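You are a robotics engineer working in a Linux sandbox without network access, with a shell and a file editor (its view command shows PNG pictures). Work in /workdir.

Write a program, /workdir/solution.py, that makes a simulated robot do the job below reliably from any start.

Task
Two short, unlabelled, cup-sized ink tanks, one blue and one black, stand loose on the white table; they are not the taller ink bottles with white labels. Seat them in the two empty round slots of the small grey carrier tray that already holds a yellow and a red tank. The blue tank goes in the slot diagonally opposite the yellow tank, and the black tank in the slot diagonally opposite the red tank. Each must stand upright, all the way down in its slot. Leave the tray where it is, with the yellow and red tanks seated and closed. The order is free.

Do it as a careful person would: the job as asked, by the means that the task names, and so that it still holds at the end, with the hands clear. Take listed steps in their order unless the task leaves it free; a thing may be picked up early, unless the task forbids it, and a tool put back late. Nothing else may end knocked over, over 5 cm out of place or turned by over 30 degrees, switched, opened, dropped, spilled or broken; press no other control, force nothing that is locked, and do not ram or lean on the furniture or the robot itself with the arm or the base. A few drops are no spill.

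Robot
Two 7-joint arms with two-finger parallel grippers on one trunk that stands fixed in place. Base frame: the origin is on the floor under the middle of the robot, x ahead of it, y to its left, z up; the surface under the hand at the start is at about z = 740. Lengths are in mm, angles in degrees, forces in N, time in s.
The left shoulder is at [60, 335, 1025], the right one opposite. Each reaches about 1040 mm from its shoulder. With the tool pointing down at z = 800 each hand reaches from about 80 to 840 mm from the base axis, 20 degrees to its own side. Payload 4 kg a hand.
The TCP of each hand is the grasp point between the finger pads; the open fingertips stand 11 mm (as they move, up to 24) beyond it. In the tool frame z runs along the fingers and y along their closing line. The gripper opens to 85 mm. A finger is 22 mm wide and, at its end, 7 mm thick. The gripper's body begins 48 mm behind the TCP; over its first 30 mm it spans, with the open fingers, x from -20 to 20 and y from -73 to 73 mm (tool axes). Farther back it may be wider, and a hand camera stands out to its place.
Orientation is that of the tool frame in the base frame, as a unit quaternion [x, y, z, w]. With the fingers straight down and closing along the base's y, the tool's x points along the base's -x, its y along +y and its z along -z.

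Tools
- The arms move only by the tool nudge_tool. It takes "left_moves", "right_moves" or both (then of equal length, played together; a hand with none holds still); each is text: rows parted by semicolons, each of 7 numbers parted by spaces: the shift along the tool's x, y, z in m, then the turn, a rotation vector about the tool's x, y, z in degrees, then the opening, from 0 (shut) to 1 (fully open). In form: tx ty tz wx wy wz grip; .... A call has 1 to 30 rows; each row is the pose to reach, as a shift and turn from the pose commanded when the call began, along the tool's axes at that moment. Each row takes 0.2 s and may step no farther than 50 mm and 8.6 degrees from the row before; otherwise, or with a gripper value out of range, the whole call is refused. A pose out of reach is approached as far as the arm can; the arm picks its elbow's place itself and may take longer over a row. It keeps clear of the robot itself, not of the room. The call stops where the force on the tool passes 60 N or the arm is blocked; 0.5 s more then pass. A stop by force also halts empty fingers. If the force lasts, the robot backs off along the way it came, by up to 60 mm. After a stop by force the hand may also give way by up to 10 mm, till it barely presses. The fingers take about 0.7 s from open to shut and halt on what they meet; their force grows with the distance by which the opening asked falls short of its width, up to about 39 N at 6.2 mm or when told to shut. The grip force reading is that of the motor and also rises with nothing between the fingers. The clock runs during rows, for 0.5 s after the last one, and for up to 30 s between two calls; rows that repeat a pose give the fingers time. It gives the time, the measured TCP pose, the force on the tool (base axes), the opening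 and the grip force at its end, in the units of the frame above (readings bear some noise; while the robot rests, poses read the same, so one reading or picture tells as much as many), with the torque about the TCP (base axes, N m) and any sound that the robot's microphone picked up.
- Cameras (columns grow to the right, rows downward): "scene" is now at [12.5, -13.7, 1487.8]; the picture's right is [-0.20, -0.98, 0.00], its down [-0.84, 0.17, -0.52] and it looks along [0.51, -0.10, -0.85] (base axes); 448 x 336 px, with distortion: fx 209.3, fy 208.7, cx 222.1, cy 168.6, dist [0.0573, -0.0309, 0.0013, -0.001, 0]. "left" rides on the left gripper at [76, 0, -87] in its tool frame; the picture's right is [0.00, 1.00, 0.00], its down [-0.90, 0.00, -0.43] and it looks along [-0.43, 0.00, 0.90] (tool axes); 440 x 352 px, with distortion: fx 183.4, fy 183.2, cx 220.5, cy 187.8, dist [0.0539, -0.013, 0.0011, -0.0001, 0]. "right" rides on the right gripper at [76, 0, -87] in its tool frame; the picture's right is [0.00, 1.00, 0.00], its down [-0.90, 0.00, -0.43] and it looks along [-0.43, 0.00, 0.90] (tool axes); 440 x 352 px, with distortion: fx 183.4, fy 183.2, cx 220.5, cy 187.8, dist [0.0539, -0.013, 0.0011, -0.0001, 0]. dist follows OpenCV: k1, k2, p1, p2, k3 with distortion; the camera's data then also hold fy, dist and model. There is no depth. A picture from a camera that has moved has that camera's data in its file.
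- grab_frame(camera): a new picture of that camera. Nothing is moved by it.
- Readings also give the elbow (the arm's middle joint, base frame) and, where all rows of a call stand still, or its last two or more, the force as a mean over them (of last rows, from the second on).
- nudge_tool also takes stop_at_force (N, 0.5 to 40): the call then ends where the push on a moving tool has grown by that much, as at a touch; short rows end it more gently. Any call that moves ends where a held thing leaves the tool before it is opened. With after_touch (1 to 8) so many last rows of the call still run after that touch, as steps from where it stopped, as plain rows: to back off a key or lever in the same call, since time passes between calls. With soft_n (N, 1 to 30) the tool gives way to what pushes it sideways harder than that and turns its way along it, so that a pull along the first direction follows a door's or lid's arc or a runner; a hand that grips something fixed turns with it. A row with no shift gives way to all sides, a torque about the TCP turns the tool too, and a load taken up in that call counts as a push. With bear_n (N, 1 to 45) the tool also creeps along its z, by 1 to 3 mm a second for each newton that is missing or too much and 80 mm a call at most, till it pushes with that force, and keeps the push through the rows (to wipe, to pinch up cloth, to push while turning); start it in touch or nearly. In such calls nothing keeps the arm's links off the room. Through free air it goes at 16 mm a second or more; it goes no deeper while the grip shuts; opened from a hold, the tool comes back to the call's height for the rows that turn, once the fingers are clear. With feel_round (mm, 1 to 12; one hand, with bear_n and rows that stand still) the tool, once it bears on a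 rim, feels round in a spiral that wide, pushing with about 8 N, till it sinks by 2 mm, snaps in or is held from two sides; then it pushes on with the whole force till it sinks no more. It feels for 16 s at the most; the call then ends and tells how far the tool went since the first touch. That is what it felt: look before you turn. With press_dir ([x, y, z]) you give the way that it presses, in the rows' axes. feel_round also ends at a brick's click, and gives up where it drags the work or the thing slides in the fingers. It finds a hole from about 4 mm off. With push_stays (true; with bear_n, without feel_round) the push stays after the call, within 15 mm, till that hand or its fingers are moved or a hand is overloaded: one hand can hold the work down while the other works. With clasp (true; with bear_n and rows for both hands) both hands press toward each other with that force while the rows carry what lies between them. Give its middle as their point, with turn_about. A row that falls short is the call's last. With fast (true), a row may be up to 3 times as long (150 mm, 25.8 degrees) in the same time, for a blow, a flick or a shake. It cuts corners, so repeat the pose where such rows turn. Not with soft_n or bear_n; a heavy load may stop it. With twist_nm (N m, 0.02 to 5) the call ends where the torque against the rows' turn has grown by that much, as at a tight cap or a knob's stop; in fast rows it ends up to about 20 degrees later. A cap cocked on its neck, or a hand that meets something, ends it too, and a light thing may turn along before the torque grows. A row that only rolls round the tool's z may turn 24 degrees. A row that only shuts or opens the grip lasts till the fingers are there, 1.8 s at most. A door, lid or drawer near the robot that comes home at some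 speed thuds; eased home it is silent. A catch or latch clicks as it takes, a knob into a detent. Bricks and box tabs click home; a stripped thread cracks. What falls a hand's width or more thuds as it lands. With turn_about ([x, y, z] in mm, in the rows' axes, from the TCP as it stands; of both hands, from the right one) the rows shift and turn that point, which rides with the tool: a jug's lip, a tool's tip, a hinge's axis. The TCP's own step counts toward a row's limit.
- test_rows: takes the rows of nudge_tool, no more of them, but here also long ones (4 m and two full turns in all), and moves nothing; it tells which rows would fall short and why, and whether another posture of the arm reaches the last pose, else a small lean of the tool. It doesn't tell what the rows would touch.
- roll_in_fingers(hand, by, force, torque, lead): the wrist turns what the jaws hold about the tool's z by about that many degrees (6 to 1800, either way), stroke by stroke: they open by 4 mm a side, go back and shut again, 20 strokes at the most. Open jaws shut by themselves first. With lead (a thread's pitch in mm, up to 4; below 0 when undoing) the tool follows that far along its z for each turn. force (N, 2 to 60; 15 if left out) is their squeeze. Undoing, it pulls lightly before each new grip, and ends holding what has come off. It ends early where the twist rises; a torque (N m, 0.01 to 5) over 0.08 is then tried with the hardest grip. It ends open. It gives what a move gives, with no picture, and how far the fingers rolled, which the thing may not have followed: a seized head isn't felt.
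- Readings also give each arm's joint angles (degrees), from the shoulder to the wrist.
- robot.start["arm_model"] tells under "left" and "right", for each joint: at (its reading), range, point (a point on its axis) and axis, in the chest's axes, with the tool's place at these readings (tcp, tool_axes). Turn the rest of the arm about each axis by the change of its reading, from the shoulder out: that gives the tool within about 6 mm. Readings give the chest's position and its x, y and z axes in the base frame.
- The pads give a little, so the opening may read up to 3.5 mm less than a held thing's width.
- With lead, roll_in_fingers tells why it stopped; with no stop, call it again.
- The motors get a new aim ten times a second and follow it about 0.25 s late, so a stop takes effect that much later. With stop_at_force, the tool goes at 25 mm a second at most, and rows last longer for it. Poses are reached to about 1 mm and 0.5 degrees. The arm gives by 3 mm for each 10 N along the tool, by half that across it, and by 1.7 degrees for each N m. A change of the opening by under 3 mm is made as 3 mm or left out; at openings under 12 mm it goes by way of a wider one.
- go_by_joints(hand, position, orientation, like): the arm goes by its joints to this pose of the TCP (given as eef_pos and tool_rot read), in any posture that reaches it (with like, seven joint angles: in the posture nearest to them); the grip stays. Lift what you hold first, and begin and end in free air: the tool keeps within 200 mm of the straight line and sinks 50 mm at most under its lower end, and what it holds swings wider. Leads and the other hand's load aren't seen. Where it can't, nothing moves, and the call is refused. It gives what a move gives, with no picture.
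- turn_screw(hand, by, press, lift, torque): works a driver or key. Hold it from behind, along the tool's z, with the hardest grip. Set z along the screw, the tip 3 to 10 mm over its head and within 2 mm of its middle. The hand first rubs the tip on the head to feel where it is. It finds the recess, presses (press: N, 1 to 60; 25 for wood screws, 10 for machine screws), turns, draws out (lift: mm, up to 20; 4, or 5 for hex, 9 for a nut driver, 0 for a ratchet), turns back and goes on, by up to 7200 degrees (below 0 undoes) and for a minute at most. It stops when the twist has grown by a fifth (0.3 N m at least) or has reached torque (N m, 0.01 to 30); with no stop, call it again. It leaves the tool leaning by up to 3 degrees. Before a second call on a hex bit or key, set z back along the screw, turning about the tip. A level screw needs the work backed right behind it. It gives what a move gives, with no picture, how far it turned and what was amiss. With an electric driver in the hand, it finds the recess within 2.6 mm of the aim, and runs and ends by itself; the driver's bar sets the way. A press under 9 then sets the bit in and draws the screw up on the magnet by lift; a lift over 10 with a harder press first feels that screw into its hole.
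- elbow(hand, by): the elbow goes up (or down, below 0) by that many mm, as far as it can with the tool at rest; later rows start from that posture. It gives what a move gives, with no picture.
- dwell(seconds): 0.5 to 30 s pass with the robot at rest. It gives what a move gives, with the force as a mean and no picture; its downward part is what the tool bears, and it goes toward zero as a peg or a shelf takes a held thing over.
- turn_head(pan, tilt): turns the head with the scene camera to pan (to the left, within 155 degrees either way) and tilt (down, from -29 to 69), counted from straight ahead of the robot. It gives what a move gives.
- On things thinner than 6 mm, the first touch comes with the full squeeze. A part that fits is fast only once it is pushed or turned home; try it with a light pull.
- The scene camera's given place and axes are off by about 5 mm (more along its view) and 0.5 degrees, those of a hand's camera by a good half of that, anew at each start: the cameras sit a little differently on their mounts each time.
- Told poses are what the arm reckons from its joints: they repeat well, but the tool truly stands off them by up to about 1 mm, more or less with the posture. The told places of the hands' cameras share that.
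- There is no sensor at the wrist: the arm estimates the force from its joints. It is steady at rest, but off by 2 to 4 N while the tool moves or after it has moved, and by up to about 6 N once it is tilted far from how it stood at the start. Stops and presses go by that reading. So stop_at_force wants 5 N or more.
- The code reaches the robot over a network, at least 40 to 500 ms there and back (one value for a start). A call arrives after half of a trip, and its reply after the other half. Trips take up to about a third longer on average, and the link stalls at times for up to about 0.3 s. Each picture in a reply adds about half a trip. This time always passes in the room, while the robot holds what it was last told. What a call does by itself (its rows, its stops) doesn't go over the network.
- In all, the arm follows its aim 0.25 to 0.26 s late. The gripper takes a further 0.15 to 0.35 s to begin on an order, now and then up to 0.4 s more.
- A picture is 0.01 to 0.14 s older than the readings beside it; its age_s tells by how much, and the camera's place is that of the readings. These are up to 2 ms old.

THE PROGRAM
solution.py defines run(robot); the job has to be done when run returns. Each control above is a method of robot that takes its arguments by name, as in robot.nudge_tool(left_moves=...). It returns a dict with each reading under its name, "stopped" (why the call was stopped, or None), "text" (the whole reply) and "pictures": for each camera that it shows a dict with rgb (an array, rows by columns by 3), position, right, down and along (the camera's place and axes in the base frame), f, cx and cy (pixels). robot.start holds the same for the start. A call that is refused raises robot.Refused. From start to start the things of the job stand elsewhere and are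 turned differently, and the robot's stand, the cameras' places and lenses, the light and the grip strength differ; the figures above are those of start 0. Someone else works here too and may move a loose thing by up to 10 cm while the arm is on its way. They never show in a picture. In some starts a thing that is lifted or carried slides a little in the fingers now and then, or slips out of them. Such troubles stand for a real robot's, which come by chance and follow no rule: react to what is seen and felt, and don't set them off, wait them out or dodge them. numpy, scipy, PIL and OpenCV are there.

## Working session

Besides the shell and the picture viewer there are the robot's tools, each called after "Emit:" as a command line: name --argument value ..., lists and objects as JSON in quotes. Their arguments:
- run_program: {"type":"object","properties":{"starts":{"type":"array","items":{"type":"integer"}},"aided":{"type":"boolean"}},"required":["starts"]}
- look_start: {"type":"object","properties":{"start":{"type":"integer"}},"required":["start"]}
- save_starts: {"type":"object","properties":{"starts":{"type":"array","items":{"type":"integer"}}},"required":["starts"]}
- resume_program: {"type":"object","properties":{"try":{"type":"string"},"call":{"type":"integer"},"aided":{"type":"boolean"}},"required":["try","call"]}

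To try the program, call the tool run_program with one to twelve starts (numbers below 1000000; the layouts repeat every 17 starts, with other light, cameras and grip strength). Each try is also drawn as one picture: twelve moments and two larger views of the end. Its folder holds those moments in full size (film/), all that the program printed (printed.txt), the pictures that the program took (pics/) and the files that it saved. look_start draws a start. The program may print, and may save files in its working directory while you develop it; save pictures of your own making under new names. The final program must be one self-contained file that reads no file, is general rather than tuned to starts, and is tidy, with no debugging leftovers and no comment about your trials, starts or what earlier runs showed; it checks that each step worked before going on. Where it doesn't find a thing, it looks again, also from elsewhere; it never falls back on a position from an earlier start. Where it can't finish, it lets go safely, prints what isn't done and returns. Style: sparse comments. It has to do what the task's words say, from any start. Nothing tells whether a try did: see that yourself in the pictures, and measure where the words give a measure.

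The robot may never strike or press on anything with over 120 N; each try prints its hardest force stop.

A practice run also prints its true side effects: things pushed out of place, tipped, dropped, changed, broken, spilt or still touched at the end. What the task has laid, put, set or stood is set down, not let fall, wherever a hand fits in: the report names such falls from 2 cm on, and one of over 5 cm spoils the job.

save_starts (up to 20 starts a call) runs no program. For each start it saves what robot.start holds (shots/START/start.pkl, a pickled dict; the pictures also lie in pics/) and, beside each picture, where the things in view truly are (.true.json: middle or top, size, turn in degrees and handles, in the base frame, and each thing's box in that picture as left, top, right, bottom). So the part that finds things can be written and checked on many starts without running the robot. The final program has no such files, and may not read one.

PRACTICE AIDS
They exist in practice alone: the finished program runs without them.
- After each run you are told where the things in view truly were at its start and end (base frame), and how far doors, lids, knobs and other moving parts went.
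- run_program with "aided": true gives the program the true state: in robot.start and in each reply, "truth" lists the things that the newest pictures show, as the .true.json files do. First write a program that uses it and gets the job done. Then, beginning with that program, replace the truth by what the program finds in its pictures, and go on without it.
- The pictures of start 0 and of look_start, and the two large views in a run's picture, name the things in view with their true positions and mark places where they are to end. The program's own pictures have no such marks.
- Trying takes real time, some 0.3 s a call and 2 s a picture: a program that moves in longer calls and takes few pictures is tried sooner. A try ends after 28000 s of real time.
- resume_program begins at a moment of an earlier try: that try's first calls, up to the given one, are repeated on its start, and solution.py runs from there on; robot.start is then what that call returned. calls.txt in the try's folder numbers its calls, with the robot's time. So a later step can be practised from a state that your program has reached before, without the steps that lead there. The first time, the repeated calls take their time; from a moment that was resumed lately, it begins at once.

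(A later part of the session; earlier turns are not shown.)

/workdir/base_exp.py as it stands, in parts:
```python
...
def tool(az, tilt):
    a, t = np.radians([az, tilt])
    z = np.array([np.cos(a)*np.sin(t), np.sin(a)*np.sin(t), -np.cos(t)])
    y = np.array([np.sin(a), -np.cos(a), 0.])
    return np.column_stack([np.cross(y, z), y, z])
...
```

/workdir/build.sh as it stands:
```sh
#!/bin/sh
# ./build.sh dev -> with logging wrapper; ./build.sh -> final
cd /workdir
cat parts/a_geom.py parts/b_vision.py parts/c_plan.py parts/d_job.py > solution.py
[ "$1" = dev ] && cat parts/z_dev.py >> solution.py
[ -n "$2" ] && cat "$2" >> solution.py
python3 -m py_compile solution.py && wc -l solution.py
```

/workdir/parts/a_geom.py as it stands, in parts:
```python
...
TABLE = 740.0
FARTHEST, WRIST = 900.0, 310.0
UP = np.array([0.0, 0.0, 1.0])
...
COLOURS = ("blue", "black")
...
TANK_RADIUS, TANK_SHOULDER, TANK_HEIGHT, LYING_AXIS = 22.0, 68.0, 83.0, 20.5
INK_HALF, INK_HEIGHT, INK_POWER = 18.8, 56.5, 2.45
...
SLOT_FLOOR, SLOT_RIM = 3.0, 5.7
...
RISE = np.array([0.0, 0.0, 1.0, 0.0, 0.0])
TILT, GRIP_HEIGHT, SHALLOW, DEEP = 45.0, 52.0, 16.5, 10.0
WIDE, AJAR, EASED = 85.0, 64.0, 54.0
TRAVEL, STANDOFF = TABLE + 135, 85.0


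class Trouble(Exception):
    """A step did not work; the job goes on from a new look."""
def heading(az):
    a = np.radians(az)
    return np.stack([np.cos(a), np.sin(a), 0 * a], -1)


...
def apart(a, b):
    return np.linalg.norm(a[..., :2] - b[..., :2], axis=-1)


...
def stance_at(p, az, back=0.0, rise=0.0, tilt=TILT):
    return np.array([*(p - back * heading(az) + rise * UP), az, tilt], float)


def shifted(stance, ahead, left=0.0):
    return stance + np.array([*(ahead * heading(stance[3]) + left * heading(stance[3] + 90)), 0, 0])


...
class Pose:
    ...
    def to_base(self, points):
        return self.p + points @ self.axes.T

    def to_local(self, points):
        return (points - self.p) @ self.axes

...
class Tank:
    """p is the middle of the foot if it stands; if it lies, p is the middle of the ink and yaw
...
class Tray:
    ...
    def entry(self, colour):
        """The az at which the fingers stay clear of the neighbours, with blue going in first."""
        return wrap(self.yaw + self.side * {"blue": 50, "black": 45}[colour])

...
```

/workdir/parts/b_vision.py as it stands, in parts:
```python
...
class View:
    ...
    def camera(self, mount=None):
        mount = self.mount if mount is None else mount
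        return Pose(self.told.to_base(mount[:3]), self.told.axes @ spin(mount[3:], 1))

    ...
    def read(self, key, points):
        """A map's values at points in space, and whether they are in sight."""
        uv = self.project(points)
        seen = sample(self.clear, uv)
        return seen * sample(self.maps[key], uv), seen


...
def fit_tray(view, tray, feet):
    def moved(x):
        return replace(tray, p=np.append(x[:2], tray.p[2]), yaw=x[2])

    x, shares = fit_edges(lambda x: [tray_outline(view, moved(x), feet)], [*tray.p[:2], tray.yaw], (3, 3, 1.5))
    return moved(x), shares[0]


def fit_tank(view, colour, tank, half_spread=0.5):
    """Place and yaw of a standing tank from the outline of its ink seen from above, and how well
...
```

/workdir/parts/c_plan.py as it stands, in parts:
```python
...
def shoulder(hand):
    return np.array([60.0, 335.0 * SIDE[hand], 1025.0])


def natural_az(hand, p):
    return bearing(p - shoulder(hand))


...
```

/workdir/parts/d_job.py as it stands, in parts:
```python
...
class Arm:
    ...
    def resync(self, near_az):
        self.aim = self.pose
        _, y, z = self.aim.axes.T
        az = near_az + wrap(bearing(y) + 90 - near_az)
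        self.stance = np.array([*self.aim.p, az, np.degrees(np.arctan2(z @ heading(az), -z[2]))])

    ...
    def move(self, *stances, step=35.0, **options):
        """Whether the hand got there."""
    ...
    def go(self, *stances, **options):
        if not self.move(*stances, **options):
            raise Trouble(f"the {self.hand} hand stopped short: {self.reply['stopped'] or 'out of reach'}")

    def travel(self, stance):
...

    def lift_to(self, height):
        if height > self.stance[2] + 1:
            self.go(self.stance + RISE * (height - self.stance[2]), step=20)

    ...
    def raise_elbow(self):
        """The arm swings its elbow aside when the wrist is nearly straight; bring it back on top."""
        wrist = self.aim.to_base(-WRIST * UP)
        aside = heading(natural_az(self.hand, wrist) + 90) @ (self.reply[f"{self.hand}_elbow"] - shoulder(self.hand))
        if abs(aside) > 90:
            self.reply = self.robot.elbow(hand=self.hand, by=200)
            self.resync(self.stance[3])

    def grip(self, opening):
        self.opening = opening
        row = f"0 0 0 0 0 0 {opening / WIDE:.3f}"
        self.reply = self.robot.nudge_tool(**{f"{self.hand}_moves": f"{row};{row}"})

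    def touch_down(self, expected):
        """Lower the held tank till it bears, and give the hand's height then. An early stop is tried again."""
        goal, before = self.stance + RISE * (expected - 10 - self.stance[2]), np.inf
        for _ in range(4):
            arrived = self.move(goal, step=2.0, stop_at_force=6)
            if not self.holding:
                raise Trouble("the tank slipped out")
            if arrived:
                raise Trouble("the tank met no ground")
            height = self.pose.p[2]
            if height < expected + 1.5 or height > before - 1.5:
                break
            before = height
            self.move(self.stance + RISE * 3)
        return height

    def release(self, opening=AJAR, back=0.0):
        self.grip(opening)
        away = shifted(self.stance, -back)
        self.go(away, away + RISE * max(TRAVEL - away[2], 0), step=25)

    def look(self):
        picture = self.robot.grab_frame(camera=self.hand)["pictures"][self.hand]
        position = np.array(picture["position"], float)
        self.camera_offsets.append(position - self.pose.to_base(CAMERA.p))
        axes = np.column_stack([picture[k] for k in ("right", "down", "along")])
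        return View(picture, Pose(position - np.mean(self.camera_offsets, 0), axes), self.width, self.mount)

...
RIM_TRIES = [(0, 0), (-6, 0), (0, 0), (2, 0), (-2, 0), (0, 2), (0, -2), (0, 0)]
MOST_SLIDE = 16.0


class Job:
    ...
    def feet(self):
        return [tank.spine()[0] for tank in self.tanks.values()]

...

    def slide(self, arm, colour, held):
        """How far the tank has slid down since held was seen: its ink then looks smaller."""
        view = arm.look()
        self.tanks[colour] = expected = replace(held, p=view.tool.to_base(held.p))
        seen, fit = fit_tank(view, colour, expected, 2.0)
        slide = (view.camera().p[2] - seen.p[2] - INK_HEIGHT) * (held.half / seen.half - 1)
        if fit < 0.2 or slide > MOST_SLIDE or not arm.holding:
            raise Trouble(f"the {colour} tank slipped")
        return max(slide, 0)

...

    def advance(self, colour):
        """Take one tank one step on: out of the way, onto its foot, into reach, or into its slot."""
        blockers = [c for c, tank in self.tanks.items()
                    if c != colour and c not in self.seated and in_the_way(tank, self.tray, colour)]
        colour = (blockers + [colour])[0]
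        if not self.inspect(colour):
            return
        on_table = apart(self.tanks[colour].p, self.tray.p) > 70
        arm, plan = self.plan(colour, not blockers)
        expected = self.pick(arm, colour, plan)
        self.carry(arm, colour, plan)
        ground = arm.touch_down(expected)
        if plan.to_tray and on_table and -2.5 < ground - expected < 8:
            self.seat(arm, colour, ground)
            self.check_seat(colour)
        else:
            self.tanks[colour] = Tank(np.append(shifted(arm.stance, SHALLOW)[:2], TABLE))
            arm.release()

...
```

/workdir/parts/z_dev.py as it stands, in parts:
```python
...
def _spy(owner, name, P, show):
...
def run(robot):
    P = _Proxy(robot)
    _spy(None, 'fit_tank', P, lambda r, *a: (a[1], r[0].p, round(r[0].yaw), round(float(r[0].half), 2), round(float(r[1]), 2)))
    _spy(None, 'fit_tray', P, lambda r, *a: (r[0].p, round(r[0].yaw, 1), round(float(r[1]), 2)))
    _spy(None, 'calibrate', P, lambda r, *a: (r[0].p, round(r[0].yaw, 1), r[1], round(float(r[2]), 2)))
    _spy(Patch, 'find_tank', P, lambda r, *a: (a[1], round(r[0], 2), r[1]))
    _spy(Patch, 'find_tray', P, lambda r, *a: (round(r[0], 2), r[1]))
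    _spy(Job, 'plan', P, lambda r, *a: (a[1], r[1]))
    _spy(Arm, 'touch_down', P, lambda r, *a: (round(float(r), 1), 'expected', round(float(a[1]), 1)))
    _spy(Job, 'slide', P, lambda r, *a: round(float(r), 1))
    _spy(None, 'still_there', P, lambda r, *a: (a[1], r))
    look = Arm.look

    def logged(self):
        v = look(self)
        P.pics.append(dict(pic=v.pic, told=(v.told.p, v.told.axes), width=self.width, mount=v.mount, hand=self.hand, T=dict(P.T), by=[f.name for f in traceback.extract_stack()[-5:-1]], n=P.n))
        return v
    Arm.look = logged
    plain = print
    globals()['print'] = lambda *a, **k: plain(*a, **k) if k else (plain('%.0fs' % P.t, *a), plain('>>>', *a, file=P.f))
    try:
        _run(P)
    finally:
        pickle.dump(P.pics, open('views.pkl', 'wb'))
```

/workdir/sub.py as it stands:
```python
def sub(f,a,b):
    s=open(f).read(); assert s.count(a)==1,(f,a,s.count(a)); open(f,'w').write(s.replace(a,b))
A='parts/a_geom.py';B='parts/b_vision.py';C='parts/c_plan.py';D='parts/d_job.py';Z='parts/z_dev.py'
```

```bash
cd /workdir && cat > sl.py <<'E'
import sys,re,glob
for f in sorted(glob.glob('runs/%s*/full.txt'%sys.argv[1])):
    out=[];L=open(f).read().split('\n')
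    for i,l in enumerate(L):
        if l.startswith('plan'): out.append('\n  '+re.search("'(\w+)'",l)[1]+' '+re.search("hand='(.)",l)[1]+(' T' if 'to_tray=True' in l else ' -')+' tilt'+re.search(r"grip=array\(\[(.*?)\]",l)[1].split(',')[4].strip())
        elif l.startswith('fit_tray'): out.append('[h%s f%s tray%s]'%(*L[i-1].strip(')').split(', ')[-2:],l.strip(')').split(', ')[-1]))
        elif l.startswith('slide'): out.append('s'+l.split()[1])
        elif l.startswith('touch_down'): out.append('t'+l.split('(')[1].split(',')[0])
        elif l.startswith('>>> T') and 'is seated' not in l: out.append('<'+l[18:70]+'>')
    print(f.split('/')[1],' '.join(out))
E
python3 sl.py 012
```

```text
012_start11 
  blue r T tilt45. t791.5 [h18.61 f0.79 tray1.0] s1.7 s0.0 s2.1 t799.3 t802.0 t799.2 
  black r T tilt45. t800.9 
  black r T tilt45. t792.3 [h18.49 f0.7 tray1.0] s0.0 s0.0 s0.0 t798.5 t800.9 t798.6
012_start13 
  black r - tilt45. <the black tank slipped, or the hand was stopped> t822.4 
  black r - tilt45. t792.1 
  blue r T tilt45. t792.3 [h18.66 f0.89 tray1.0] s0.6 s0.0 s0.0 t795.6 
  black r T tilt45. <the black tank slipped, or the hand was stopped> t822.6 
  black r T tilt45. <the black tank slipped, or the hand was stopped> t821.9 
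  black r T tilt45. t791.9 [h18.48 f0.91 tray1.0] s0.2 s0.0 s0.2 t795.2
012_start3 
  blue r T tilt45. t792.1 [h18.49 f0.88 tray1.0] s0.3 s0.0 s0.0 t795.1 
  black r T tilt45. t792.2 [h18.58 f0.77 tray1.0] s0.2 s0.0 s0.7 t799.2 t801.4 t799.5
012_start6 
  black r - tilt45. t792.9 
  blue l - tilt45. t792.4 
  blue r T tilt45. t791.6 [h18.44 f0.79 tray1.0] s0.4 s0.0 s0.0 t794.8 
  black r T tilt45. t792.1 [h18.45 f0.61 tray1.0] s0.6 s0.0 s0.0 t795.4
012_start7 
  blue r T tilt45. t792.6 [h18.85 f0.91 tray1.0] s0.5 s0.0 s0.0 t795.7 
  black r T tilt45. t792.5 [h18.85 f0.76 tray1.0] s0.3 s0.0 s0.0 t795.3/workdir/sl.py:5: SyntaxWarning: invalid escape sequence '\w'
  if l.startswith('plan'): out.append('\n  '+re.search("'(\w+)'",l)[1]+' '+re.search("hand='(.)",l)[1]+(' T' if 'to_tray=True' in l else ' -')+' tilt'+re.search(r"grip=array\(\[(.*?)\]",l)[1].split(',')[4].strip())
```

```bash
cd /workdir && grep -A26 '^fit_tray' runs/012_start11/full.txt | sed -E 's/ +/ /g; s/ q \[.*e \[[^]]*\]//; s/array//g' | cut -c1-135; echo; grep -A26 '^fit_tray' runs/012_start3/full.txt | tail -27| sed -E 's/ +/ /g; s/ q \[.*e \[[^]]*\]//; s/array//g' | cut -c1-135
```

```text
fit_tray (([850.1, -49.1, 740.7]), np.float64(-0.2), 1.0)
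 #54 103.5 r 3 [ 807.3 -150.3 807. ] F [ 1.2 0.6 -2.7] w 41.2 
 #55 105.2 r 5 [ 824.9 -127.8 806.2] F [ 1.2 0.1 -1.9] w 41.2 
 #56 pic 16 [('blue', [835.0, -115.0, 797.0], 6.0, 0), ('black', [630.0, -277.0, 782.0], -90.0, 0)]
fit_tank ('blue', ([ 835.1, -115.6, 754.7]), 36, 18.34, 0.76)
slide 1.7
 #57 106.9 r 3 [ 825. -127.7 809. ] F [ 0.9 0.3 -2.5] w 41.2 
 #58 108.6 r 5 [ 843.8 -105.6 808.4] F [ 1.1 -1. -2.3] w 41.2 
 #59 pic 17 [('blue', [854.0, -93.0, 794.0], 6.0, 0), ('black', [630.0, -277.0, 782.0], -90.0, 0)]
fit_tank ('blue', ([855.3, -91.2, 756.7]), 11, 20.25, 0.72)
slide 0.0
 #60 110.7 r 5 [861.3 -85.2 808.3] F [-0.1 -1.8 -0.9] w 41.2 
 #61 pic 18 [('blue', [872.0, -72.0, 794.0], 6.0, 0), ('black', [630.0, -277.0, 782.0], -90.0, 0)]
fit_tank ('blue', ([870.1, -72. , 756.9]), -39, 18.26, 0.78)
slide 2.1
 #62 112.3 r 3 [861.2 -85.1 808.8] F [ 0. -1.8 -0.9] w 41.2 
 #63 115.2 r 15 [862.1 -84.4 799.2] F [ 0.3 -0.4 0.8] w 41.2 stopped in row 11 (right hand): the force on the tool changed by as much a
 #64 116.5 r 3 [861.9 -85.1 801.8] F [ 1. -0.2 -1.4] w 41.2 
 #65 118.6 r 11 [862.5 -84.5 799.3] F [0.8 0. 0.2] w 41.2 stopped in row 7 (right hand): the force on the tool changed by as much as 
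touch_down (799.3, 'expected', 794.8)
 #66 120.0 r 3 [861.4 -84.7 808.1] F [ 0.7 -0.1 -1.2] w 41.2 
 #67 121.2 r 3 [857.5 -89.5 808.6] F [ 1.1 0.1 -1.6] w 41.2 
 #68 123.6 r 13 [858.2 -88.8 802.3] F [ 0.6 -1.5 0.5] w 41.2 stopped in row 8 (right hand): the force on the tool changed by as much as
 #69 124.9 r 3 [857.2 -89.6 805.2] F [ 0.8 -1.2 -2.5] w 41.2 
 #70 127.0 r 12 [858.1 -89.6 802. ] F [ 1.1 -0.9 0.2] w 41.2 stopped in row 7 (right hand): the force on the tool changed by as much as
touch_down (802.0, 'expected', 796.6)
 #71 128.3 r 3 [857.1 -88.9 810.5] F [ 1.7 -0.5 -0.6] w 41.2 
--
fit_tray (([850. , -49. , 740.7]), np.float64(0.2), 1.0)
 #124 220.6 r 3 [ 755.3 -143.4 807.5] F [ 0.9 1.3 -0.9] w 40.4 
 #125 222.3 r 5 [ 775.7 -122.1 807.9] F [ 1.6 -0.5 -0.6] w 40.4 
 #126 pic 31 [('blue', [873.0, -72.0, 785.0], 6.0, 0), ('black', [787.0, -111.0, 797.0], -67.0, 0)]
fit_tank ('black', ([ 787.3, -110.8, 755.7]), 35, 18.52, 0.8)
slide 0.0
 #127 224.4 r 5 [ 795.4 -102.1 807.5] F [ 1.3 -0.1 -0.3] w 40.4 
 #128 pic 32 [('blue', [873.0, -72.0, 785.0], 6.0, 0), ('black', [807.0, -91.0, 797.0], -67.0, 0)]
fit_tank ('black', ([808.9, -90.9, 755.2]), -43, 20.08, 0.41)
slide 0.0
 #129 226.4 r 5 [816. -83.3 807.8] F [ 0.9 -0.5 -1.9] w 40.0 
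 #130 pic 33 [('blue', [873.0, -72.0, 785.0], 6.0, 0), ('black', [827.0, -72.0, 795.0], -63.0, 1)]
fit_tank ('black', ([828.8, -72.2, 755.7]), -27, 19.37, 0.29)
slide 0.0
 #131 228.1 r 3 [815.7 -82.8 807.6] F [ 0.9 -0.3 -2. ] w 40.0 
 #132 230.7 r 14 [816.4 -82.7 798.3] F [ 0.2 0.8 -0.1] w 40.0 stopped in row 10 (right hand): the force on the tool changed by as much 
 #133 232.0 r 3 [816.2 -82.8 801. ] F [-0.2 0.6 -1.8] w 40.0 
 #134 234.0 r 10 [816.5 -82.7 798.5] F [-0.6 0.4 -0.2] w 40.0 stopped in row 7 (right hand): the force on the tool changed by as much a
touch_down (798.5, 'expected', 795.6)
 #135 235.3 r 3 [816.2 -82.4 806.6] F [-0.2 0.2 -2.9] w 40.0 
 #136 236.6 r 3 [811.2 -87.4 807.5] F [-0.1 0.1 -1.8] w 40.0 
 #137 239.0 r 13 [812.2 -86.3 800.9] F [-0.2 -0.8 1. ] w 40.0 stopped in row 8 (right hand): the force on the tool changed by as much a
 #138 240.3 r 3 [811.7 -86.8 803.8] F [-0.3 -0.9 -1.5] w 40.0 
 #139 242.5 r 12 [812.1 -87. 800.9] F [-0.3 -1.3 0.3] w 40.0 stopped in row 7 (right hand): the force on the tool changed by as much as
touch_down (800.9, 'expected', 795.8)
 #140 243.8 r 3 [811.6 -87.3 809.2] F [ 0.6 -0.7 -1.3] w 40.0 
 #141 245.1 r 3 [815.6 -82.8 809.4] F [ 0.2 -0.8 -0.3] w 40.0 

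fit_tray (([749.9, 0.4, 740.6]), np.float64(0.1), 1.0)
 #88 155.0 r 3 [655.8 -93.1 807.6] F [ 0.4 1.1 -1.8] w 41.7 
 #89 156.7 r 5 [676.3 -72.7 808.5] F [-0.8 -0.6 -4. ] w 41.7 
 #90 pic 26 [('blue', [773.0, -22.0, 785.0], -86.0, 0), ('black', [687.0, -62.0, 797.0], -9.0, 1)]
fit_tank ('black', ([687.4, -61.8, 755.7]), -17, 18.54, 0.8)
slide 0.2
 #91 158.8 r 5 [695.7 -52.8 808.2] F [-0.4 -0.4 -0.7] w 41.7 
 #92 pic 27 [('blue', [773.0, -22.0, 785.0], -86.0, 0), ('black', [708.0, -41.0, 797.0], -5.0, 1)]
fit_tank ('black', ([707.8, -40.1, 755.8]), 13, 18.68, 0.7)
slide 0.0
 #93 160.8 r 5 [715.8 -33.9 808.1] F [ 0.5 -0.8 -0.7] w 41.3 
 #94 pic 28 [('blue', [773.0, -22.0, 785.0], -86.0, 0), ('black', [728.0, -22.0, 794.0], -2.0, 2)]
fit_tank ('black', ([730.2, -22.1, 755.8]), -20, 18.46, 0.34)
slide 0.7
 #95 162.4 r 3 [715.8 -33.8 807.8] F [ 0.5 -0.8 -0.8] w 41.3 
 #96 165.0 r 14 [716.6 -33.3 799.4] F [-0.5 0. -0.2] w 41.3 stopped in row 10 (right hand): the force on the tool changed by as much as
 #97 166.3 r 3 [716.2 -33.2 801.9] F [-0.4 0.8 -2.4] w 41.3 
 #98 168.3 r 11 [716.2 -33.2 799.2] F [ 0.3 0.8 -0.9] w 41.3 stopped in row 7 (right hand): the force on the tool changed by as much as
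touch_down (799.2, 'expected', 795.5)
 #99 169.6 r 3 [716.1 -32.9 807.8] F [-0.6 -0.2 -3.3] w 41.3 
 #100 170.9 r 3 [712.1 -37.4 808.5] F [-0.3 0.1 -2.1] w 41.3 
 #101 173.2 r 13 [712.7 -36.9 801.4] F [-1.7 -0.9 -0.7] w 41.3 stopped in row 8 (right hand): the force on the tool changed by as much 
 #102 174.5 r 3 [712.2 -37.1 803.9] F [-1. -0.6 -0.8] w 41.3 
 #103 176.6 r 11 [712.5 -36.7 801.4] F [-0.3 -0.8 0.1] w 41.3 stopped in row 7 (right hand): the force on the tool changed by as much a
touch_down (801.4, 'expected', 796.5)
 #104 177.8 r 3 [711.8 -37.7 809.9] F [ 0.1 -1.1 -1.8] w 41.3 
 #105 179.2 r 3 [715.4 -33.7 809.9] F [ 0.1 -0.6 -1.8] w 41.3 
```

```bash
cd /workdir
sed -i 's/re.search("'"'"'(\\w+)'"'"'",l)/re.search(r"'"'"'(\\w+)'"'"'",l)/' sl.py
python3 - <<'E'
from sub import *
s=open(D).read()
i=s.index("    def slide(self"); j=s.index("    def advance")
s=s[:i]+'''    def line_up(self, arm, colour, ground):
        """The held tank stands before its slot and one picture shows both. Gives the stance that
        brings them together, and the tank in the tool's frame."""
        view = arm.look()
        tank, fit = fit_tank(view, colour, Tank(np.append(shifted(arm.stance, SHALLOW)[:2], TABLE)), 2.0)
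        self.tanks[colour] = tank
        self.tray, tray_fit = fit_tray(view, self.tray, self.feet())
        if fit < 0.2 or abs((tank.p - view.tool.p) @ heading(arm.stance[3]) - SHALLOW) > 3:
            raise Trouble(f"the {colour} tank has shifted in the fingers")
        if tray_fit < 0.5:
            self.tray_measured = False
            raise Trouble("the tray is not where it was")
        over = np.array([*(view.tool.p + self.tray.slot(colour) - tank.p)[:2], ground, *arm.stance[3:]])
        return over, replace(tank, p=view.tool.to_local(tank.p))

    def approach(self, arm, colour, over, held):
        """Bring the tank over its slot. Gives how far it has slid: its ink then looks smaller."""
        width = arm.width
        arm.lift_to(over[2] + SLOT_RIM + 10)
        arm.go_level(shifted(over, -58))
        view = arm.look()
        seen, fit = fit_tank(view, colour, replace(held, p=view.tool.to_base(held.p)), 2.0)
        slide = max((view.camera().p[2] - seen.p[2] - INK_HEIGHT) * (held.half / seen.half - 1), 0)
        if fit < 0.2 or slide > 12:
            raise Trouble(f"the {colour} tank slipped")
        arm.lift_to(over[2] + slide + SLOT_RIM + 10)
        for short in (38, 19, 0):
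            if abs(arm.width - width) > 1.5:
                raise Trouble(f"the {colour} tank slipped")
            arm.go_level(shifted(over, -short))
            self.tanks[colour] = Tank(np.append(shifted(arm.stance, SHALLOW)[:2], TABLE))
        return slide

    def seat(self, arm, colour, ground):
        """The slot's floor is felt as lying lower than its rim. The rim's height is known from the
        table, or felt anew if the tank has slid."""
        over, held = self.line_up(arm, colour, ground)
        height = ground + SLOT_FLOOR + self.approach(arm, colour, over, held)
        rim = ground + SLOT_RIM + 0.3
        for offset in RIM_TRIES:
            arm.lift_to(height + 9)
            arm.go_level(shifted(over, *offset))
            height = arm.touch_down(rim - SLOT_RIM + SLOT_FLOOR)
            if height < rim - 1.7:
                arm.release(EASED, 22)
                return
            rim = max(rim, height)
        self.tray_measured = False
        raise Trouble(f"the {colour} tank did not go down in its slot")

    def check_seat(self, arm, colour):
        """A tank that rests on the rim stands higher: feel its cap, and the table where it stood before."""
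        slot, az = np.append(self.tray.slot(colour)[:2], TABLE), self.tray.entry(colour)
        arm.grip(0)
        heights = []
        for back, top in ((0, SLOT_FLOOR + TANK_HEIGHT), (STANDOFF, 0)):
            touch = stance_at(slot, az, back + TIP_AHEAD, top + TIP_BELOW)
            arm.go_level(touch)
            arm.go(touch + RISE * 12)
            heights.append(arm.touch_down(touch[2]) - top)
            arm.lift_to(TRAVEL)
        arm.grip(WIDE)
        if abs(heights[0] - heights[1]) > 1.2:
            print("cap", heights[0] - heights[1])
        self.cap = heights
        self.tanks[colour] = Tank(slot + UP * SLOT_FLOOR)
        self.seated.add(colour)

'''+s[j:]
s=s.replace("MOST_SLIDE = 16.0\n","")
s=s.replace("self.check_seat(colour)","self.check_seat(arm, colour)")
open(D,'w').write(s)
sub(D,'''    def lift_to(self''','''    def go_level(self, stance):
        if apart(stance, self.stance) > 0.5:
            self.go(stance + RISE * (self.stance[2] - stance[2]), step=15)

    def lift_to(self''')
sub(D,'''        """Lower the held tank till it bears, and give the hand's height then. An early stop is tried again."""
        goal, before = self.stance + RISE * (expected - 10 - self.stance[2]), np.inf
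''','''        """Go down till the hand or its tank bears, and give its height then. An early stop is tried again."""
        goal, before, loaded = self.stance + RISE * (expected - 10 - self.stance[2]), np.inf, self.holding
''')
sub(D,'''            if not self.holding:
                raise Trouble("the tank slipped out")
            if arrived:
                raise Trouble("the tank met no ground")''','''            if loaded and not self.holding:
                raise Trouble("the tank slipped out")
            if arrived:
                raise Trouble("nothing was felt where it should be")''')
sub(A,"TRAVEL, STANDOFF = TABLE + 135, 85.0\n","TRAVEL, STANDOFF = TABLE + 135, 85.0\nTIP_AHEAD, TIP_BELOW = 9.8, 25.3  # the lowest edge of the shut fingers, from the TCP at TILT\n")
sub(Z,"_spy(Job, 'slide', P, lambda r, *a: round(float(r), 1))","_spy(Job, 'approach', P, lambda r, *a: round(float(r), 1))\n    _spy(Job, 'check_seat', P, lambda r, *a: round(float(a[0].cap[0]-a[0].cap[1]), 1))")
E
sed -i "s/elif l.startswith('slide'): out.append('s'+l.split()\[1\])/elif l.startswith('approach'): out.append('s'+l.split()[1])\n        elif l.startswith('check_seat'): out.append('CAP'+l.split()[1])/" sl.py
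./build.sh dev
```

```text
1146 solution.py
```

Emit:
run_program --starts '[9,12,14,15,16]' --aided true

```text
start 9: the program ran to its end; ended at 198 s after 115 calls; force stops 0; side effects: none; picture: runs/013_start9/film.png
truly, at the start (base frame, mm): sealed cyan ink tank middle [591.0, 126.0, 782.0], turned 129.0 degrees; cyan tank seat top [872.0, -22.0, 743.0], turned -90.0 degrees; sealed black ink tank middle [756.0, 51.0, 782.0], turned 23.0 degrees; black tank seat top [827.0, -22.0, 743.0], turned -90.0 degrees
truly, at the end (base frame, mm): sealed cyan ink tank middle [873.0, -22.0, 785.0], turned 158.0 degrees; cyan tank seat top [873.0, -22.0, 743.0], turned -90.0 degrees; sealed black ink tank middle [828.0, -23.0, 785.0], turned 5.0 degrees; black tank seat top [828.0, -22.0, 743.0], turned -90.0 degrees
truly, parts that move: mouse button slides from 0 (shut) to 1 (open) mm: -0 at the start, -0 to -0 on the way, -0 at the end; control panel turns from 0 (shut) to 72 (open) degrees: 57 at the start, 57 to 57 on the way, 57 at the end; computer power button slides from 0 (shut) to 2 (open) mm: -0 at the start, -0 to -0 on the way, -0 at the end; escape key slides from 0 (shut) to 2 (open) mm: -0 at the start, -0 to -0 on the way, -0 at the end; output tray slides from 0 (shut) to 160 (open) mm: 160 at the start, 160 to 160 on the way, 160 at the end; number one key slides from 0 (shut) to 2 (open) mm: -0 at the start, -0 to -0 on the way, -0 at the end; start key slides from 0 (shut) to 1 (open) mm: -0 at the start, -0 to -0 on the way, -0 at the end
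197s The blue tank is seated.
197s The black tank is seated.

start 12: the program ran to its end; ended at 233 s after 124 calls; force stops 0; side effects: none; picture: runs/013_start12/film.png
truly, at the start (base frame, mm): sealed cyan ink tank middle [654.0, 20.0, 782.0], turned 167.0 degrees; cyan tank seat top [873.0, -22.0, 743.0], turned -90.0 degrees; sealed black ink tank middle [575.0, -55.0, 782.0], turned 168.0 degrees; black tank seat top [828.0, -22.0, 743.0], turned -90.0 degrees
truly, at the end (base frame, mm): sealed cyan ink tank middle [873.0, -22.0, 785.0], turned -170.0 degrees; cyan tank seat top [873.0, -22.0, 743.0], turned -90.0 degrees; sealed black ink tank middle [828.0, -21.0, 785.0], turned 176.0 degrees; black tank seat top [828.0, -22.0, 743.0], turned -90.0 degrees
truly, parts that move: mouse button slides from 0 (shut) to 1 (open) mm: -0 at the start, -0 to -0 on the way, -0 at the end; computer power button slides from 0 (shut) to 2 (open) mm: -0 at the start, -0 to -0 on the way, -0 at the end
232s The blue tank is seated.
232s The black tank is seated.

start 14: the program ran to its end; ended at 225 s after 115 calls; force stops 0; side effects: none; picture: runs/013_start14/film.png
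truly, at the start (base frame, mm): sealed cyan ink tank middle [616.0, 147.0, 782.0], turned 138.0 degrees; cyan tank seat top [873.0, -22.0, 743.0], turned -90.0 degrees; sealed black ink tank middle [652.0, -284.0, 782.0], turned -140.0 degrees; black tank seat top [828.0, -22.0, 743.0], turned -90.0 degrees; yellow tank stopper middle [827.0, 22.0, 825.0], turned -90.0 degrees; ink tube middle [876.0, 148.0, 821.0]; yellow ink tank middle [827.0, 22.0, 782.0], turned -90.0 degrees
truly, at the end (base frame, mm): sealed cyan ink tank middle [873.0, -22.0, 785.0], turned 178.0 degrees; cyan tank seat top [873.0, -22.0, 743.0], turned -90.0 degrees; sealed black ink tank middle [829.0, -22.0, 785.0], turned -91.0 degrees; black tank seat top [828.0, -22.0, 743.0], turned -90.0 degrees
truly, parts that move: mouse button slides from 0 (shut) to 1 (open) mm: -0 at the start, -0 to -0 on the way, -0 at the end; control panel turns from 0 (shut) to 72 (open) degrees: 57 at the start, 57 to 57 on the way, 57 at the end; computer power button slides from 0 (shut) to 2 (open) mm: -0 at the start, -0 to -0 on the way, -0 at the end
224s The blue tank is seated.
224s The black tank is seated.

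start 15: the program ran to its end; ended at 223 s after 116 calls; force stops 0; side effects: none; picture: runs/013_start15/film.png
truly, at the start (base frame, mm): sealed cyan ink tank middle [729.0, 287.0, 782.0], turned 4.0 degrees; cyan tank seat top [823.0, -22.0, 743.0], turned -90.0 degrees; sealed black ink tank middle [594.0, -38.0, 782.0], turned -31.0 degrees; black tank seat top [778.0, -22.0, 743.0], turned -90.0 degrees; ink tube middle [826.0, 148.0, 821.0]; yellow tank stopper middle [777.0, 22.0, 825.0], turned -90.0 degrees
truly, at the end (base frame, mm): sealed cyan ink tank middle [823.0, -22.0, 785.0], turned 12.0 degrees; cyan tank seat top [823.0, -22.0, 743.0], turned -90.0 degrees; sealed black ink tank middle [778.0, -22.0, 785.0], turned -19.0 degrees; black tank seat top [778.0, -22.0, 743.0], turned -90.0 degrees
truly, parts that move: control panel turns from 0 (shut) to 72 (open) degrees: 57 at the start, 57 to 57 on the way, 57 at the end; minus key slides from 0 (shut) to 1 (open) mm: -0 at the start, -0 to -0 on the way, -0 at the end; computer power button slides from 0 (shut) to 2 (open) mm: -0 at the start, -0 to -0 on the way, -0 at the end; mouse button slides from 0 (shut) to 1 (open) mm: -0 at the start, -0 to -0 on the way, -0 at the end; output tray slides from 0 (shut) to 160 (open) mm: 160 at the start, 160 to 160 on the way, 160 at the end; stop key slides from 0 (shut) to 1 (open) mm: -0 at the start, -0 to -0 on the way, -0 at the end; scan key slides from 0 (shut) to 1 (open) mm: -0 at the start, -0 to -0 on the way, -0 at the end; back key slides from 0 (shut) to 1 (open) mm: -0 at the start, -0 to -0 on the way, -0 at the end
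222s The blue tank is seated.
222s The black tank is seated.

start 16: the program ran to its end; ended at 344 s after 186 calls; force stops 0; side effects: none; picture: runs/013_start16/film.png
truly, at the start (base frame, mm): sealed cyan ink tank middle [583.0, 59.0, 782.0], turned -13.0 degrees; cyan tank seat top [773.0, -22.0, 743.0], turned -90.0 degrees; sealed black ink tank middle [647.0, -9.0, 782.0], turned -168.0 degrees; black tank seat top [728.0, -22.0, 743.0], turned -90.0 degrees; ink tube middle [776.0, 148.0, 821.0]; air filter middle [739.0, 12.0, 830.0], turned -90.0 degrees; yellow ink tank middle [727.0, 22.0, 782.0], turned -90.0 degrees; air filter middle [761.0, 12.0, 830.0], turned -90.0 degrees; magenta tank stopper middle [773.0, 22.0, 825.0], turned -90.0 degrees; magenta ink tank middle [773.0, 22.0, 782.0], turned -90.0 degrees
truly, at the end (base frame, mm): sealed cyan ink tank middle [773.0, -22.0, 785.0], turned 5.0 degrees; cyan tank seat top [773.0, -22.0, 743.0], turned -90.0 degrees; sealed black ink tank middle [728.0, -21.0, 785.0], turned -177.0 degrees; black tank seat top [728.0, -22.0, 743.0], turned -90.0 degrees; spray bottle trigger middle [755.0, 637.0, 965.0], turned to -0.0 degrees (shut 0.0, open 20.0); spray bottle middle [755.0, 600.0, 875.0], turned -90.0 degrees; waste ink beaker middle [770.0, -465.0, 778.0], turned -90.0 degrees; index card middle [650.0, 700.0, 740.0], turned -5.0 degrees
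truly, parts that move: spray bottle trigger turns from 0 (shut) to 20 (open) degrees: -0 at the start, -0 to -0 on the way, -0 at the end; test key slides from 0 (shut) to 1 (open) mm: -0 at the start, -0 to -0 on the way, -0 at the end; control panel turns from 0 (shut) to 72 (open) degrees: 57 at the start, 57 to 57 on the way, 57 at the end; output tray slides from 0 (shut) to 160 (open) mm: 160 at the start, 160 to 160 on the way, 160 at the end; computer power button slides from 0 (shut) to 2 (open) mm: -0 at the start, -0 to -0 on the way, -0 at the end; mouse button slides from 0 (shut) to 1 (open) mm: -0 at the start, -0 to -0 on the way, -0 at the end
90s Trying again: the blue tank slipped, or the hand was stopped
133s Trying again: the blue tank slipped, or the hand was stopped
259s Trying again: the right hand stopped short: out of reach
343s The blue tank is seated.
343s The black tank is seated.
```

```bash
cd /workdir && python3 sl.py 013
```

```text
013_start12 
  blue r T tilt45. t792.5 [h18.51 f0.82 tray1.0] s0.0 t795.7 t853.3 t766.9 CAP0.4 
  black r T tilt45. t792.7 [h18.43 f0.42 tray1.0] s0.3 t796.0 t853.0 t766.9 CAP0.1
013_start14 
  blue r T tilt45. t792.0 [h18.4 f0.84 tray1.0] s0.5 t795.2 t851.3 t764.9 CAP0.4 
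  black r T tilt45. t792.3 [h18.12 f0.59 tray1.0] s0.0 t795.2 t851.0 t764.9 CAP0.1
013_start15 
  blue r T tilt45. t792.7 [h18.47 f0.85 tray1.0] s0.2 t795.6 t850.3 t764.5 CAP-0.2 
  black r T tilt45. t792.3 [h18.52 f0.52 tray1.0] s0.1 t795.3 t850.4 t764.5 CAP-0.1
013_start16 
  blue r T tilt45. <the blue tank slipped, or the hand was stopped> t823.3 
  blue r T tilt45. <the blue tank slipped, or the hand was stopped> 
  blue r T tilt45. t792.5 [h18.85 f0.93 tray1.0] s0.7 t795.6 t850.8 t764.7 CAP0.1 
  black r T tilt45. <the right hand stopped short: out of reach> 
  black r T tilt45. t791.9 [h18.81 f0.87 tray1.0] s0.2 t794.9 t850.9 t764.7 CAP0.2
013_start9 
  blue r T tilt45. t792.5 [h18.27 f0.52 tray1.0] s0.0 t796.1 t851.1 t764.8 CAP0.3 
  black r T tilt45. t792.0 [h18.37 f0.77 tray1.0] s2.2 t795.2 t850.8 t764.7 CAP0.1
```

```bash
cd /workdir && grep -n -B9 -A5 'Trying again' runs/013_start16/full.txt | sed -E 's/ +/ /g; s/array//g' | cut -c1-190; grep '^plan' runs/013_start16/full.txt | sed -E 's/ +/ /g; s/array//g'
```

```text
49-fit_tank ('blue', ([584.2, 59.8, 740. ]), -12, 20.09, 0.92)
50-still_there ('blue', np.True_)
51- #42 80.5 r 2 [570.7 51. 874.6] F [ 0.1 -0.2 1. ] w 64.4 q [ 43 37 7 112 0 -13 -6] e [ 249 -161 1360] 
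52- #43 84.9 r 19 [570.1 50.7 792.3] F [ 2. -0.8 1. ] w 64.0 q [ 44 48 8 113 2 -25 -9] e [ 290 -117 1306] 
53- #44 pic 14 [('blue', [583.0, 59.0, 782.0], -13.0, 0), ('black', [647.0, -9.0, 782.0], -168.0, 0)]
54-fit_tank ('blue', ([583. , 59.2, 740. ]), -13, 19.04, 0.92)
55- #45 86.5 r 3 [568.9 49.8 791.4] F [ 2.1 -0.3 2.7] w 64.4 q [ 44 48 8 113 2 -26 -9] e [ 290 -117 1306] 
56- #46 88.6 r 2 [568.8 49.6 791.6] F [ 1.4 -0.5 0.6] w 41.2 q [ 44 48 8 113 2 -25 -9] e [ 289 -117 1306] 
57- #47 90.2 r 4 [570. 50.8 823. ] F [ 0.2 -2.2 -0.8] w 39.6 q [ 44 44 8 113 2 -21 -9] e [ 274 -132 1328] 
58:>>> Trying again: the blue tank slipped, or the hand was stopped
59- #48 91.8 r 26 [569.9 50.7 823. ] F [ 0.3 -2.3 -1. ] w 39.6 q [ 44 44 8 113 2 -21 -9] e [ 274 -132 1328] stopped in row 5 (right hand): the force on the tool changed by as much as 
60- #49 93.0 r 3 [570.9 50.5 826. ] F [ 0. -2.5 -4.1] w 39.6 q [ 44 43 8 112 2 -20 -9] e [ 273 -134 1330] 
61- #50 94.8 r 26 [570.5 50.8 823.3] F [ 0.5 0. -1.6] w 39.6 q [ 44 44 8 113 2 -21 -9] e [ 274 -132 1328] stopped in row 6 (right hand): the force on the tool changed by as much as 
62-touch_down (823.3, 'expected', 772.0)
63- #51 96.2 r 2 [570.5 50.8 823.3] F [ 0.7 0.2 -2. ] w 54.0 q [ 44 44 8 113 2 -21 -9] e [ 274 -132 1328] 
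--
83- #66 120.8 r 2 [571.9 51.1 876.2] F [-1.2 -1.5 0.1] w 64.0 q [ 42 37 8 111 13 -13 -16] e [ 251 -164 1361] 
84- #67 125.2 r 19 [571.5 50.9 792.5] F [1.5 0.6 0.1] w 64.0 q [ 44 48 11 112 11 -26 -17] e [ 288 -114 1305] 
85- #68 pic 19 [('blue', [584.0, 60.0, 782.0], -11.0, 0), ('black', [647.0, -9.0, 782.0], -168.0, 0)]
86-fit_tank ('blue', ([584. , 59.9, 740. ]), -11, 19.01, 0.91)
87- #69 126.7 r 3 [570.5 50.2 792.8] F [ 2. 0.5 -0.8] w 64.0 q [ 45 48 11 113 11 -26 -17] e [ 287 -114 1306] 
88- #70 128.4 r 2 [570.6 50.1 793. ] F [ 2. 0.3 -0.6] w 41.2 q [ 45 48 11 113 11 -26 -17] e [ 287 -114 1306] 
89- #71 129.8 r 4 [571.5 51.1 822.2] F [ 1.1 0.7 -2.8] w 41.2 q [ 44 44 10 112 12 -21 -17] e [ 274 -131 1327] 
90- #72 131.4 r 5 [569.3 3.2 822.3] F [ 1.1 -0.3 -2.2] w 41.2 q [ 35 42 6 118 20 -27 -15] e [ 296 -173 1336] 
91- #73 133.3 r 5 [567.9 -42.6 822.5] F [ 1.3 -1.6 -0.9] w 0.0 q [ 26 41 4 122 29 -30 -14] e [ 312 -215 1341] stopped in row 5 (right hand): the held thing left the tool; the commanded 
92:>>> Trying again: the blue tank slipped, or the hand was stopped
93- #74 135.0 r 5 [567.9 -43.4 875.7] F [ 0.8 0.2 -1.3] w 0.0 q [ 21 34 -2 121 34 -22 -19] e [ 279 -250 1375] 
94- #75 139.3 r 17 [ 421.3 -430.5 1009.9] F [-0.4 -0.7 -0.4] w 0.0 q [-111 16 -100 121 17 38 2] e [ 8 -432 1430] 
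95- #76 elbow r [ 421.3 -430.6 1009.8] q [-113 13 -100 121 10 37 10]
96- #77 go_by_joints r [ 420. -430.1 1009.8] q [ 12 -5 33 123 -10 38 28]
97- #78 149.1 r 2 [ 420.1 -429.9 1009.6] F [ 1.4 0.5 -1.3] w 84.8 q [ 12 -5 33 124 -11 38 29] e [ 29 -343 1444] 
--
173- #136 test_rows every row is in reach
174-plan ('black', Plan(hand='right', grip=([638.1, -21.8, 792. , 53.3, 45. ]), path=[([638.1, -21.8, 822. , 53.3, 45. ]), ([647.1, -57.8, 822. , 49.2, 45. ]), ([656.1, -93.7, 822. , 45.1, 4
175- #137 248.4 r 8 [638.5 -22.6 875.1] F [-2.1 0.8 -3. ] w 85.3 q [ -9 49 -42 101 40 2 3] e [ 370 -388 1303] 
176- #138 elbow r [633.5 -22.8 870.6] q [ -6 47 -35 101 -47 4 87]
177- #139 pic 33 [('blue', [773.0, -22.0, 785.0], 5.0, 0), ('black', [647.0, -9.0, 782.0], -168.0, 0)]
178-fit_tank ('black', ([648.2, -8.2, 740. ]), 8, 19.8, 0.77)
179-still_there ('black', np.True_)
180- #140 255.2 r 2 [638.7 -22.4 875.2] F [ 1.8 -0.4 -1.2] w 64.4 q [ -4 46 -32 101 -71 5 110] e [ 359 -358 1320] 
181- #141 259.4 r 18 [644.1 -20.3 796.4] F [-0.3 -0.4 -1.3] w 64.4 q [-16 67 -55 101 -54 -17 111] e [ 430 -442 1191] 
182:>>> Trying again: the right hand stopped short: out of reach
183- #142 261.2 r 6 [644.3 -19.7 875. ] F [ 1.1 -1.6 -2.6] w 64.4 q [ -7 48 -37 101 -77 2 118] e [ 367 -372 1309] 
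184- #143 265.8 r 18 [ 420. -430.2 1010.5] F [ 1.3 0.2 -1.2] w 64.4 q [ 2 -4 24 123 -12 38 31] e [ 30 -337 1445] 
185- #144 go_by_joints r [ 420.1 -430. 1010.4] q [ 2 -4 24 123 -12 38 31]
186- #145 268.5 r 2 [ 420.1 -430. 1010.4] F [ 1.1 0.2 -1.1] w 85.3 q [ 2 -4 24 123 -12 38 31] e [ 30 -337 1445] 
187- #146 269.5 r 2 [ 420.1 -430. 1010.4] F [ 1.1 0.2 -1.1] w 85.3 q [ 2 -4 24 123 -12 38 31] e [ 30 -337 1445] 
plan ('blue', Plan(hand='right', grip=([570.4, 51.1, 792. , 33.3, 45. ]), path=[([570.4, 51.1, 822. , 33.3, 45. ]), ([565.2, -91.7, 822. , 41.8, 45. ]), ([707.9, -99.9, 822. , 50.2, 45. ])], end=([707.9, -99.9, 792. , 50.2, 45. ]), to_tray=True))
plan ('blue', Plan(hand='right', grip=([571.9, 50.9, 792. , 35.8, 45. ]), path=[([571.9, 50.9, 822. , 35.8, 45. ]), ([565.6, -91.5, 822. , 43. , 45. ]), ([707.9, -99.9, 822. , 50.2, 45. ])], end=([707.9, -99.9, 792. , 50.2, 45. ]), to_tray=True))
plan ('blue', Plan(hand='right', grip=([588.2, -26.5, 792. , 47. , 45. ]), path=[([588.2, -26.5, 822. , 47. , 45. ]), ([592. , -87.4, 822. , 47.8, 45. ]), ([707.9, -99.9, 822. , 50.2, 45. ])], end=([707.9, -99.9, 792. , 50.2, 45. ]), to_tray=True))
plan ('black', Plan(hand='right', grip=([638.1, -21.8, 792. , 53.3, 45. ]), path=[([638.1, -21.8, 822. , 53.3, 45. ]), ([647.1, -57.8, 822. , 49.2, 45. ]), ([656.1, -93.7, 822. , 45.1, 45. ])], end=([656.1, -93.7, 792. , 45.1, 45. ]), to_tray=True))
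plan ('black', Plan(hand='right', grip=([638. , -21.8, 792. , 53.9, 45. ]), path=[([638. , -21.8, 822. , 53.9, 45. ]), ([647.1, -57.8, 822. , 49.5, 45. ]), ([656.1, -93.7, 822. , 45.1, 45. ])], end=([656.1, -93.7, 792. , 45.1, 45. ]), to_tray=True))
```

```bash
cd /workdir && python3 - <<'E'
from sub import *
s=open(D).read()
i=s.index("    def check_seat"); j=s.index("    def advance")
s=s[:i]+'''    def feel(self, arm, colour, back, top):
        """By how much the surface under the shut fingers, back from a slot, is higher than top."""
        touch = stance_at(np.append(self.tray.slot(colour)[:2], TABLE), self.tray.entry(colour),
                          back + TIP_AHEAD, top + TIP_BELOW)
        arm.go_level(touch)
        arm.go(touch + RISE * 12)
        height = arm.touch_down(touch[2] + 1)
        arm.lift_to(TRAVEL)
        return height - touch[2]

    def check_seats(self, arm, colour):
        """A tank on the rim stands higher: feel the caps, and the table where the last one stood."""
        arm.grip(0)
        self.seated.clear()
        table = self.feel(arm, colour, STANDOFF, 0)
        for c in COLOURS[:COLOURS.index(colour) + 1]:
            self.tanks[c] = Tank(self.tray.slot(c))
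            if abs(self.feel(arm, c, 0, SLOT_FLOOR + TANK_HEIGHT) - table) > 1.1:
                raise Trouble(f"the {c} tank does not stand all the way down")
            self.seated.add(c)

'''+s[j:]
s=s.replace("self.check_seat(arm, colour)","self.check_seats(arm, colour)")
open(D,'w').write(s)
sub(D,'''        wrist = self.aim.to_base(-WRIST * UP)
        aside = heading(natural_az(self.hand, wrist) + 90) @ (self.reply[f"{self.hand}_elbow"] - shoulder(self.hand))
        if abs(aside) > 90:
            self.reply = self.robot.elbow(hand=self.hand, by=200)
            self.resync(self.stance[3])
''','''        stance, across = self.stance, heading(natural_az(self.hand, self.aim.to_base(-WRIST * UP)) + 90)
        for _ in range(2):
            if abs(across @ (self.reply[f"{self.hand}_elbow"] - shoulder(self.hand))) > 60:
                self.reply = self.robot.elbow(hand=self.hand, by=200)
                self.resync(stance[3])
                self.go(stance)
''')
sub(D,'''        if not self.move(*stances, **options):
            raise Trouble(f"the {self.hand} hand stopped short: {self.reply['stopped'] or 'out of reach'}")
''','''        if self.move(*stances, **options):
            return
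        lagging = not self.reply["stopped"] and np.linalg.norm((self.stance - stances[-1])[:3]) < 15
        if not (lagging and self.move(stances[-1], **options)):
            raise Trouble(f"the {self.hand} hand stopped short: {self.reply['stopped'] or 'out of reach'}")
''')
sub(Z,"_spy(Job, 'check_seat', P, lambda r, *a: round(float(a[0].cap[0]-a[0].cap[1]), 1))","_spy(Job, 'feel', P, lambda r, *a: round(float(r), 1))")
E
sed -i "s/l.startswith('check_seat'): out.append('CAP'+l.split()\[1\])/l.startswith('feel'): out[-1]='F'+l.split()[1]/" sl.py
cat > /tmp/x.py <<'E'

_seat = Job.seat
_bad = {'blue': [(3.2, 0), (0, -3.0)], 'black': [(-3.2, 0), (0, 2.6)]}
def _s(self, arm, colour, ground):
    if not _bad[colour]: return _seat(self, arm, colour, ground)
    over, held = self.line_up(arm, colour, ground)
    self.approach(arm, colour, over, held)
    arm.go_level(shifted(over, *_bad[colour].pop()))
    arm.touch_down(ground + 6); arm.release(EASED, 22); arm.look()
Job.seat = _s
E
./build.sh dev /tmp/x.py
```

```text
1163 solution.py
```

Emit:
run_program --starts '[0,9]' --aided true

```text
start 0: the program ran to its end; ended at 520 s after 287 calls; force stops 0; side effects: none; picture: runs/014_start0/film.png
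truly, at the start (base frame, mm): sealed cyan ink tank middle [578.0, 43.0, 782.0], turned 93.0 degrees; cyan tank seat top [772.0, -72.0, 743.0], turned -90.0 degrees; sealed black ink tank middle [564.0, -167.0, 782.0], turned 131.0 degrees; black tank seat top [727.0, -72.0, 743.0], turned -90.0 degrees; funnel middle [775.0, -315.0, 769.0], turned -70.0 degrees; yellow ink tank middle [727.0, -28.0, 782.0], turned -90.0 degrees; magenta tank stopper middle [773.0, -28.0, 825.0], turned -90.0 degrees; ink tube middle [776.0, 98.0, 821.0]; magenta ink tank middle [773.0, -28.0, 782.0], turned -90.0 degrees; ink tank holder middle [750.0, -50.0, 746.0], turned -90.0 degrees
truly, at the end (base frame, mm): sealed cyan ink tank middle [773.0, -72.0, 785.0], turned 96.0 degrees; cyan tank seat top [773.0, -72.0, 743.0], turned -90.0 degrees; sealed black ink tank middle [727.0, -71.0, 785.0], turned 178.0 degrees; black tank seat top [728.0, -72.0, 743.0], turned -90.0 degrees; spray bottle trigger middle [755.0, 587.0, 965.0], turned to -0.0 degrees (shut 0.0, open 20.0); spray bottle middle [755.0, 550.0, 875.0], turned -90.0 degrees; index card middle [650.0, 650.0, 740.0], turned -5.0 degrees; waste ink beaker middle [770.0, -515.0, 778.0], turned -90.0 degrees; funnel middle [775.0, -315.0, 769.0], turned -70.0 degrees
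truly, parts that move: spray bottle trigger turns from 0 (shut) to 20 (open) degrees: -0 at the start, -0 to -0 on the way, -0 at the end; control panel turns from 0 (shut) to 72 (open) degrees: 57 at the start, 57 to 57 on the way, 57 at the end; output tray slides from 0 (shut) to 160 (open) mm: 160 at the start, 160 to 160 on the way, 160 at the end; computer power button slides from 0 (shut) to 2 (open) mm: -0 at the start, -0 to -0 on the way, -0 at the end; mouse button slides from 0 (shut) to 1 (open) mm: -0 at the start, -0 to -0 on the way, -0 at the end; start key slides from 0 (shut) to 1 (open) mm: -0 at the start, -0 to -0 on the way, -0 at the end; ink key slides from 0 (shut) to 1 (open) mm: -0 at the start, -0 to -0 on the way, -0 at the end; stop key slides from 0 (shut) to 1 (open) mm: -0 at the start, -0 to -0 on the way, -0 at the end
153s Trying again: the blue tank does not stand all the way down
284s Trying again: the blue tank does not stand all the way down
519s The blue tank is seated.
519s The black tank is seated.

start 9: the program ran to its end; ended at 235 s after 131 calls; force stops 0; side effects: none; picture: runs/014_start9/film.png
truly, at the start (base frame, mm): sealed cyan ink tank middle [591.0, 126.0, 782.0], turned 129.0 degrees; cyan tank seat top [872.0, -22.0, 743.0], turned -90.0 degrees; sealed black ink tank middle [756.0, 51.0, 782.0], turned 23.0 degrees; black tank seat top [827.0, -22.0, 743.0], turned -90.0 degrees
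truly, at the end (base frame, mm): sealed cyan ink tank middle [874.0, -23.0, 785.0], turned 170.0 degrees; cyan tank seat top [874.0, -22.0, 743.0], turned -90.0 degrees; sealed black ink tank middle [828.0, -22.0, 785.0], turned 7.0 degrees; black tank seat top [829.0, -23.0, 743.0], turned -90.0 degrees
truly, parts that move: mouse button slides from 0 (shut) to 1 (open) mm: -0 at the start, -0 to -0 on the way, -0 at the end; control panel turns from 0 (shut) to 72 (open) degrees: 57 at the start, 57 to 57 on the way, 57 at the end; computer power button slides from 0 (shut) to 2 (open) mm: -0 at the start, -0 to -0 on the way, -0 at the end; escape key slides from 0 (shut) to 2 (open) mm: -0 at the start, -0 to -0 on the way, -0 at the end; output tray slides from 0 (shut) to 160 (open) mm: 160 at the start, 160 to 160 on the way, 160 at the end; number one key slides from 0 (shut) to 2 (open) mm: -0 at the start, -0 to -0 on the way, -0 at the end
223s The blue tank is seated.
223s The black tank is seated.
```

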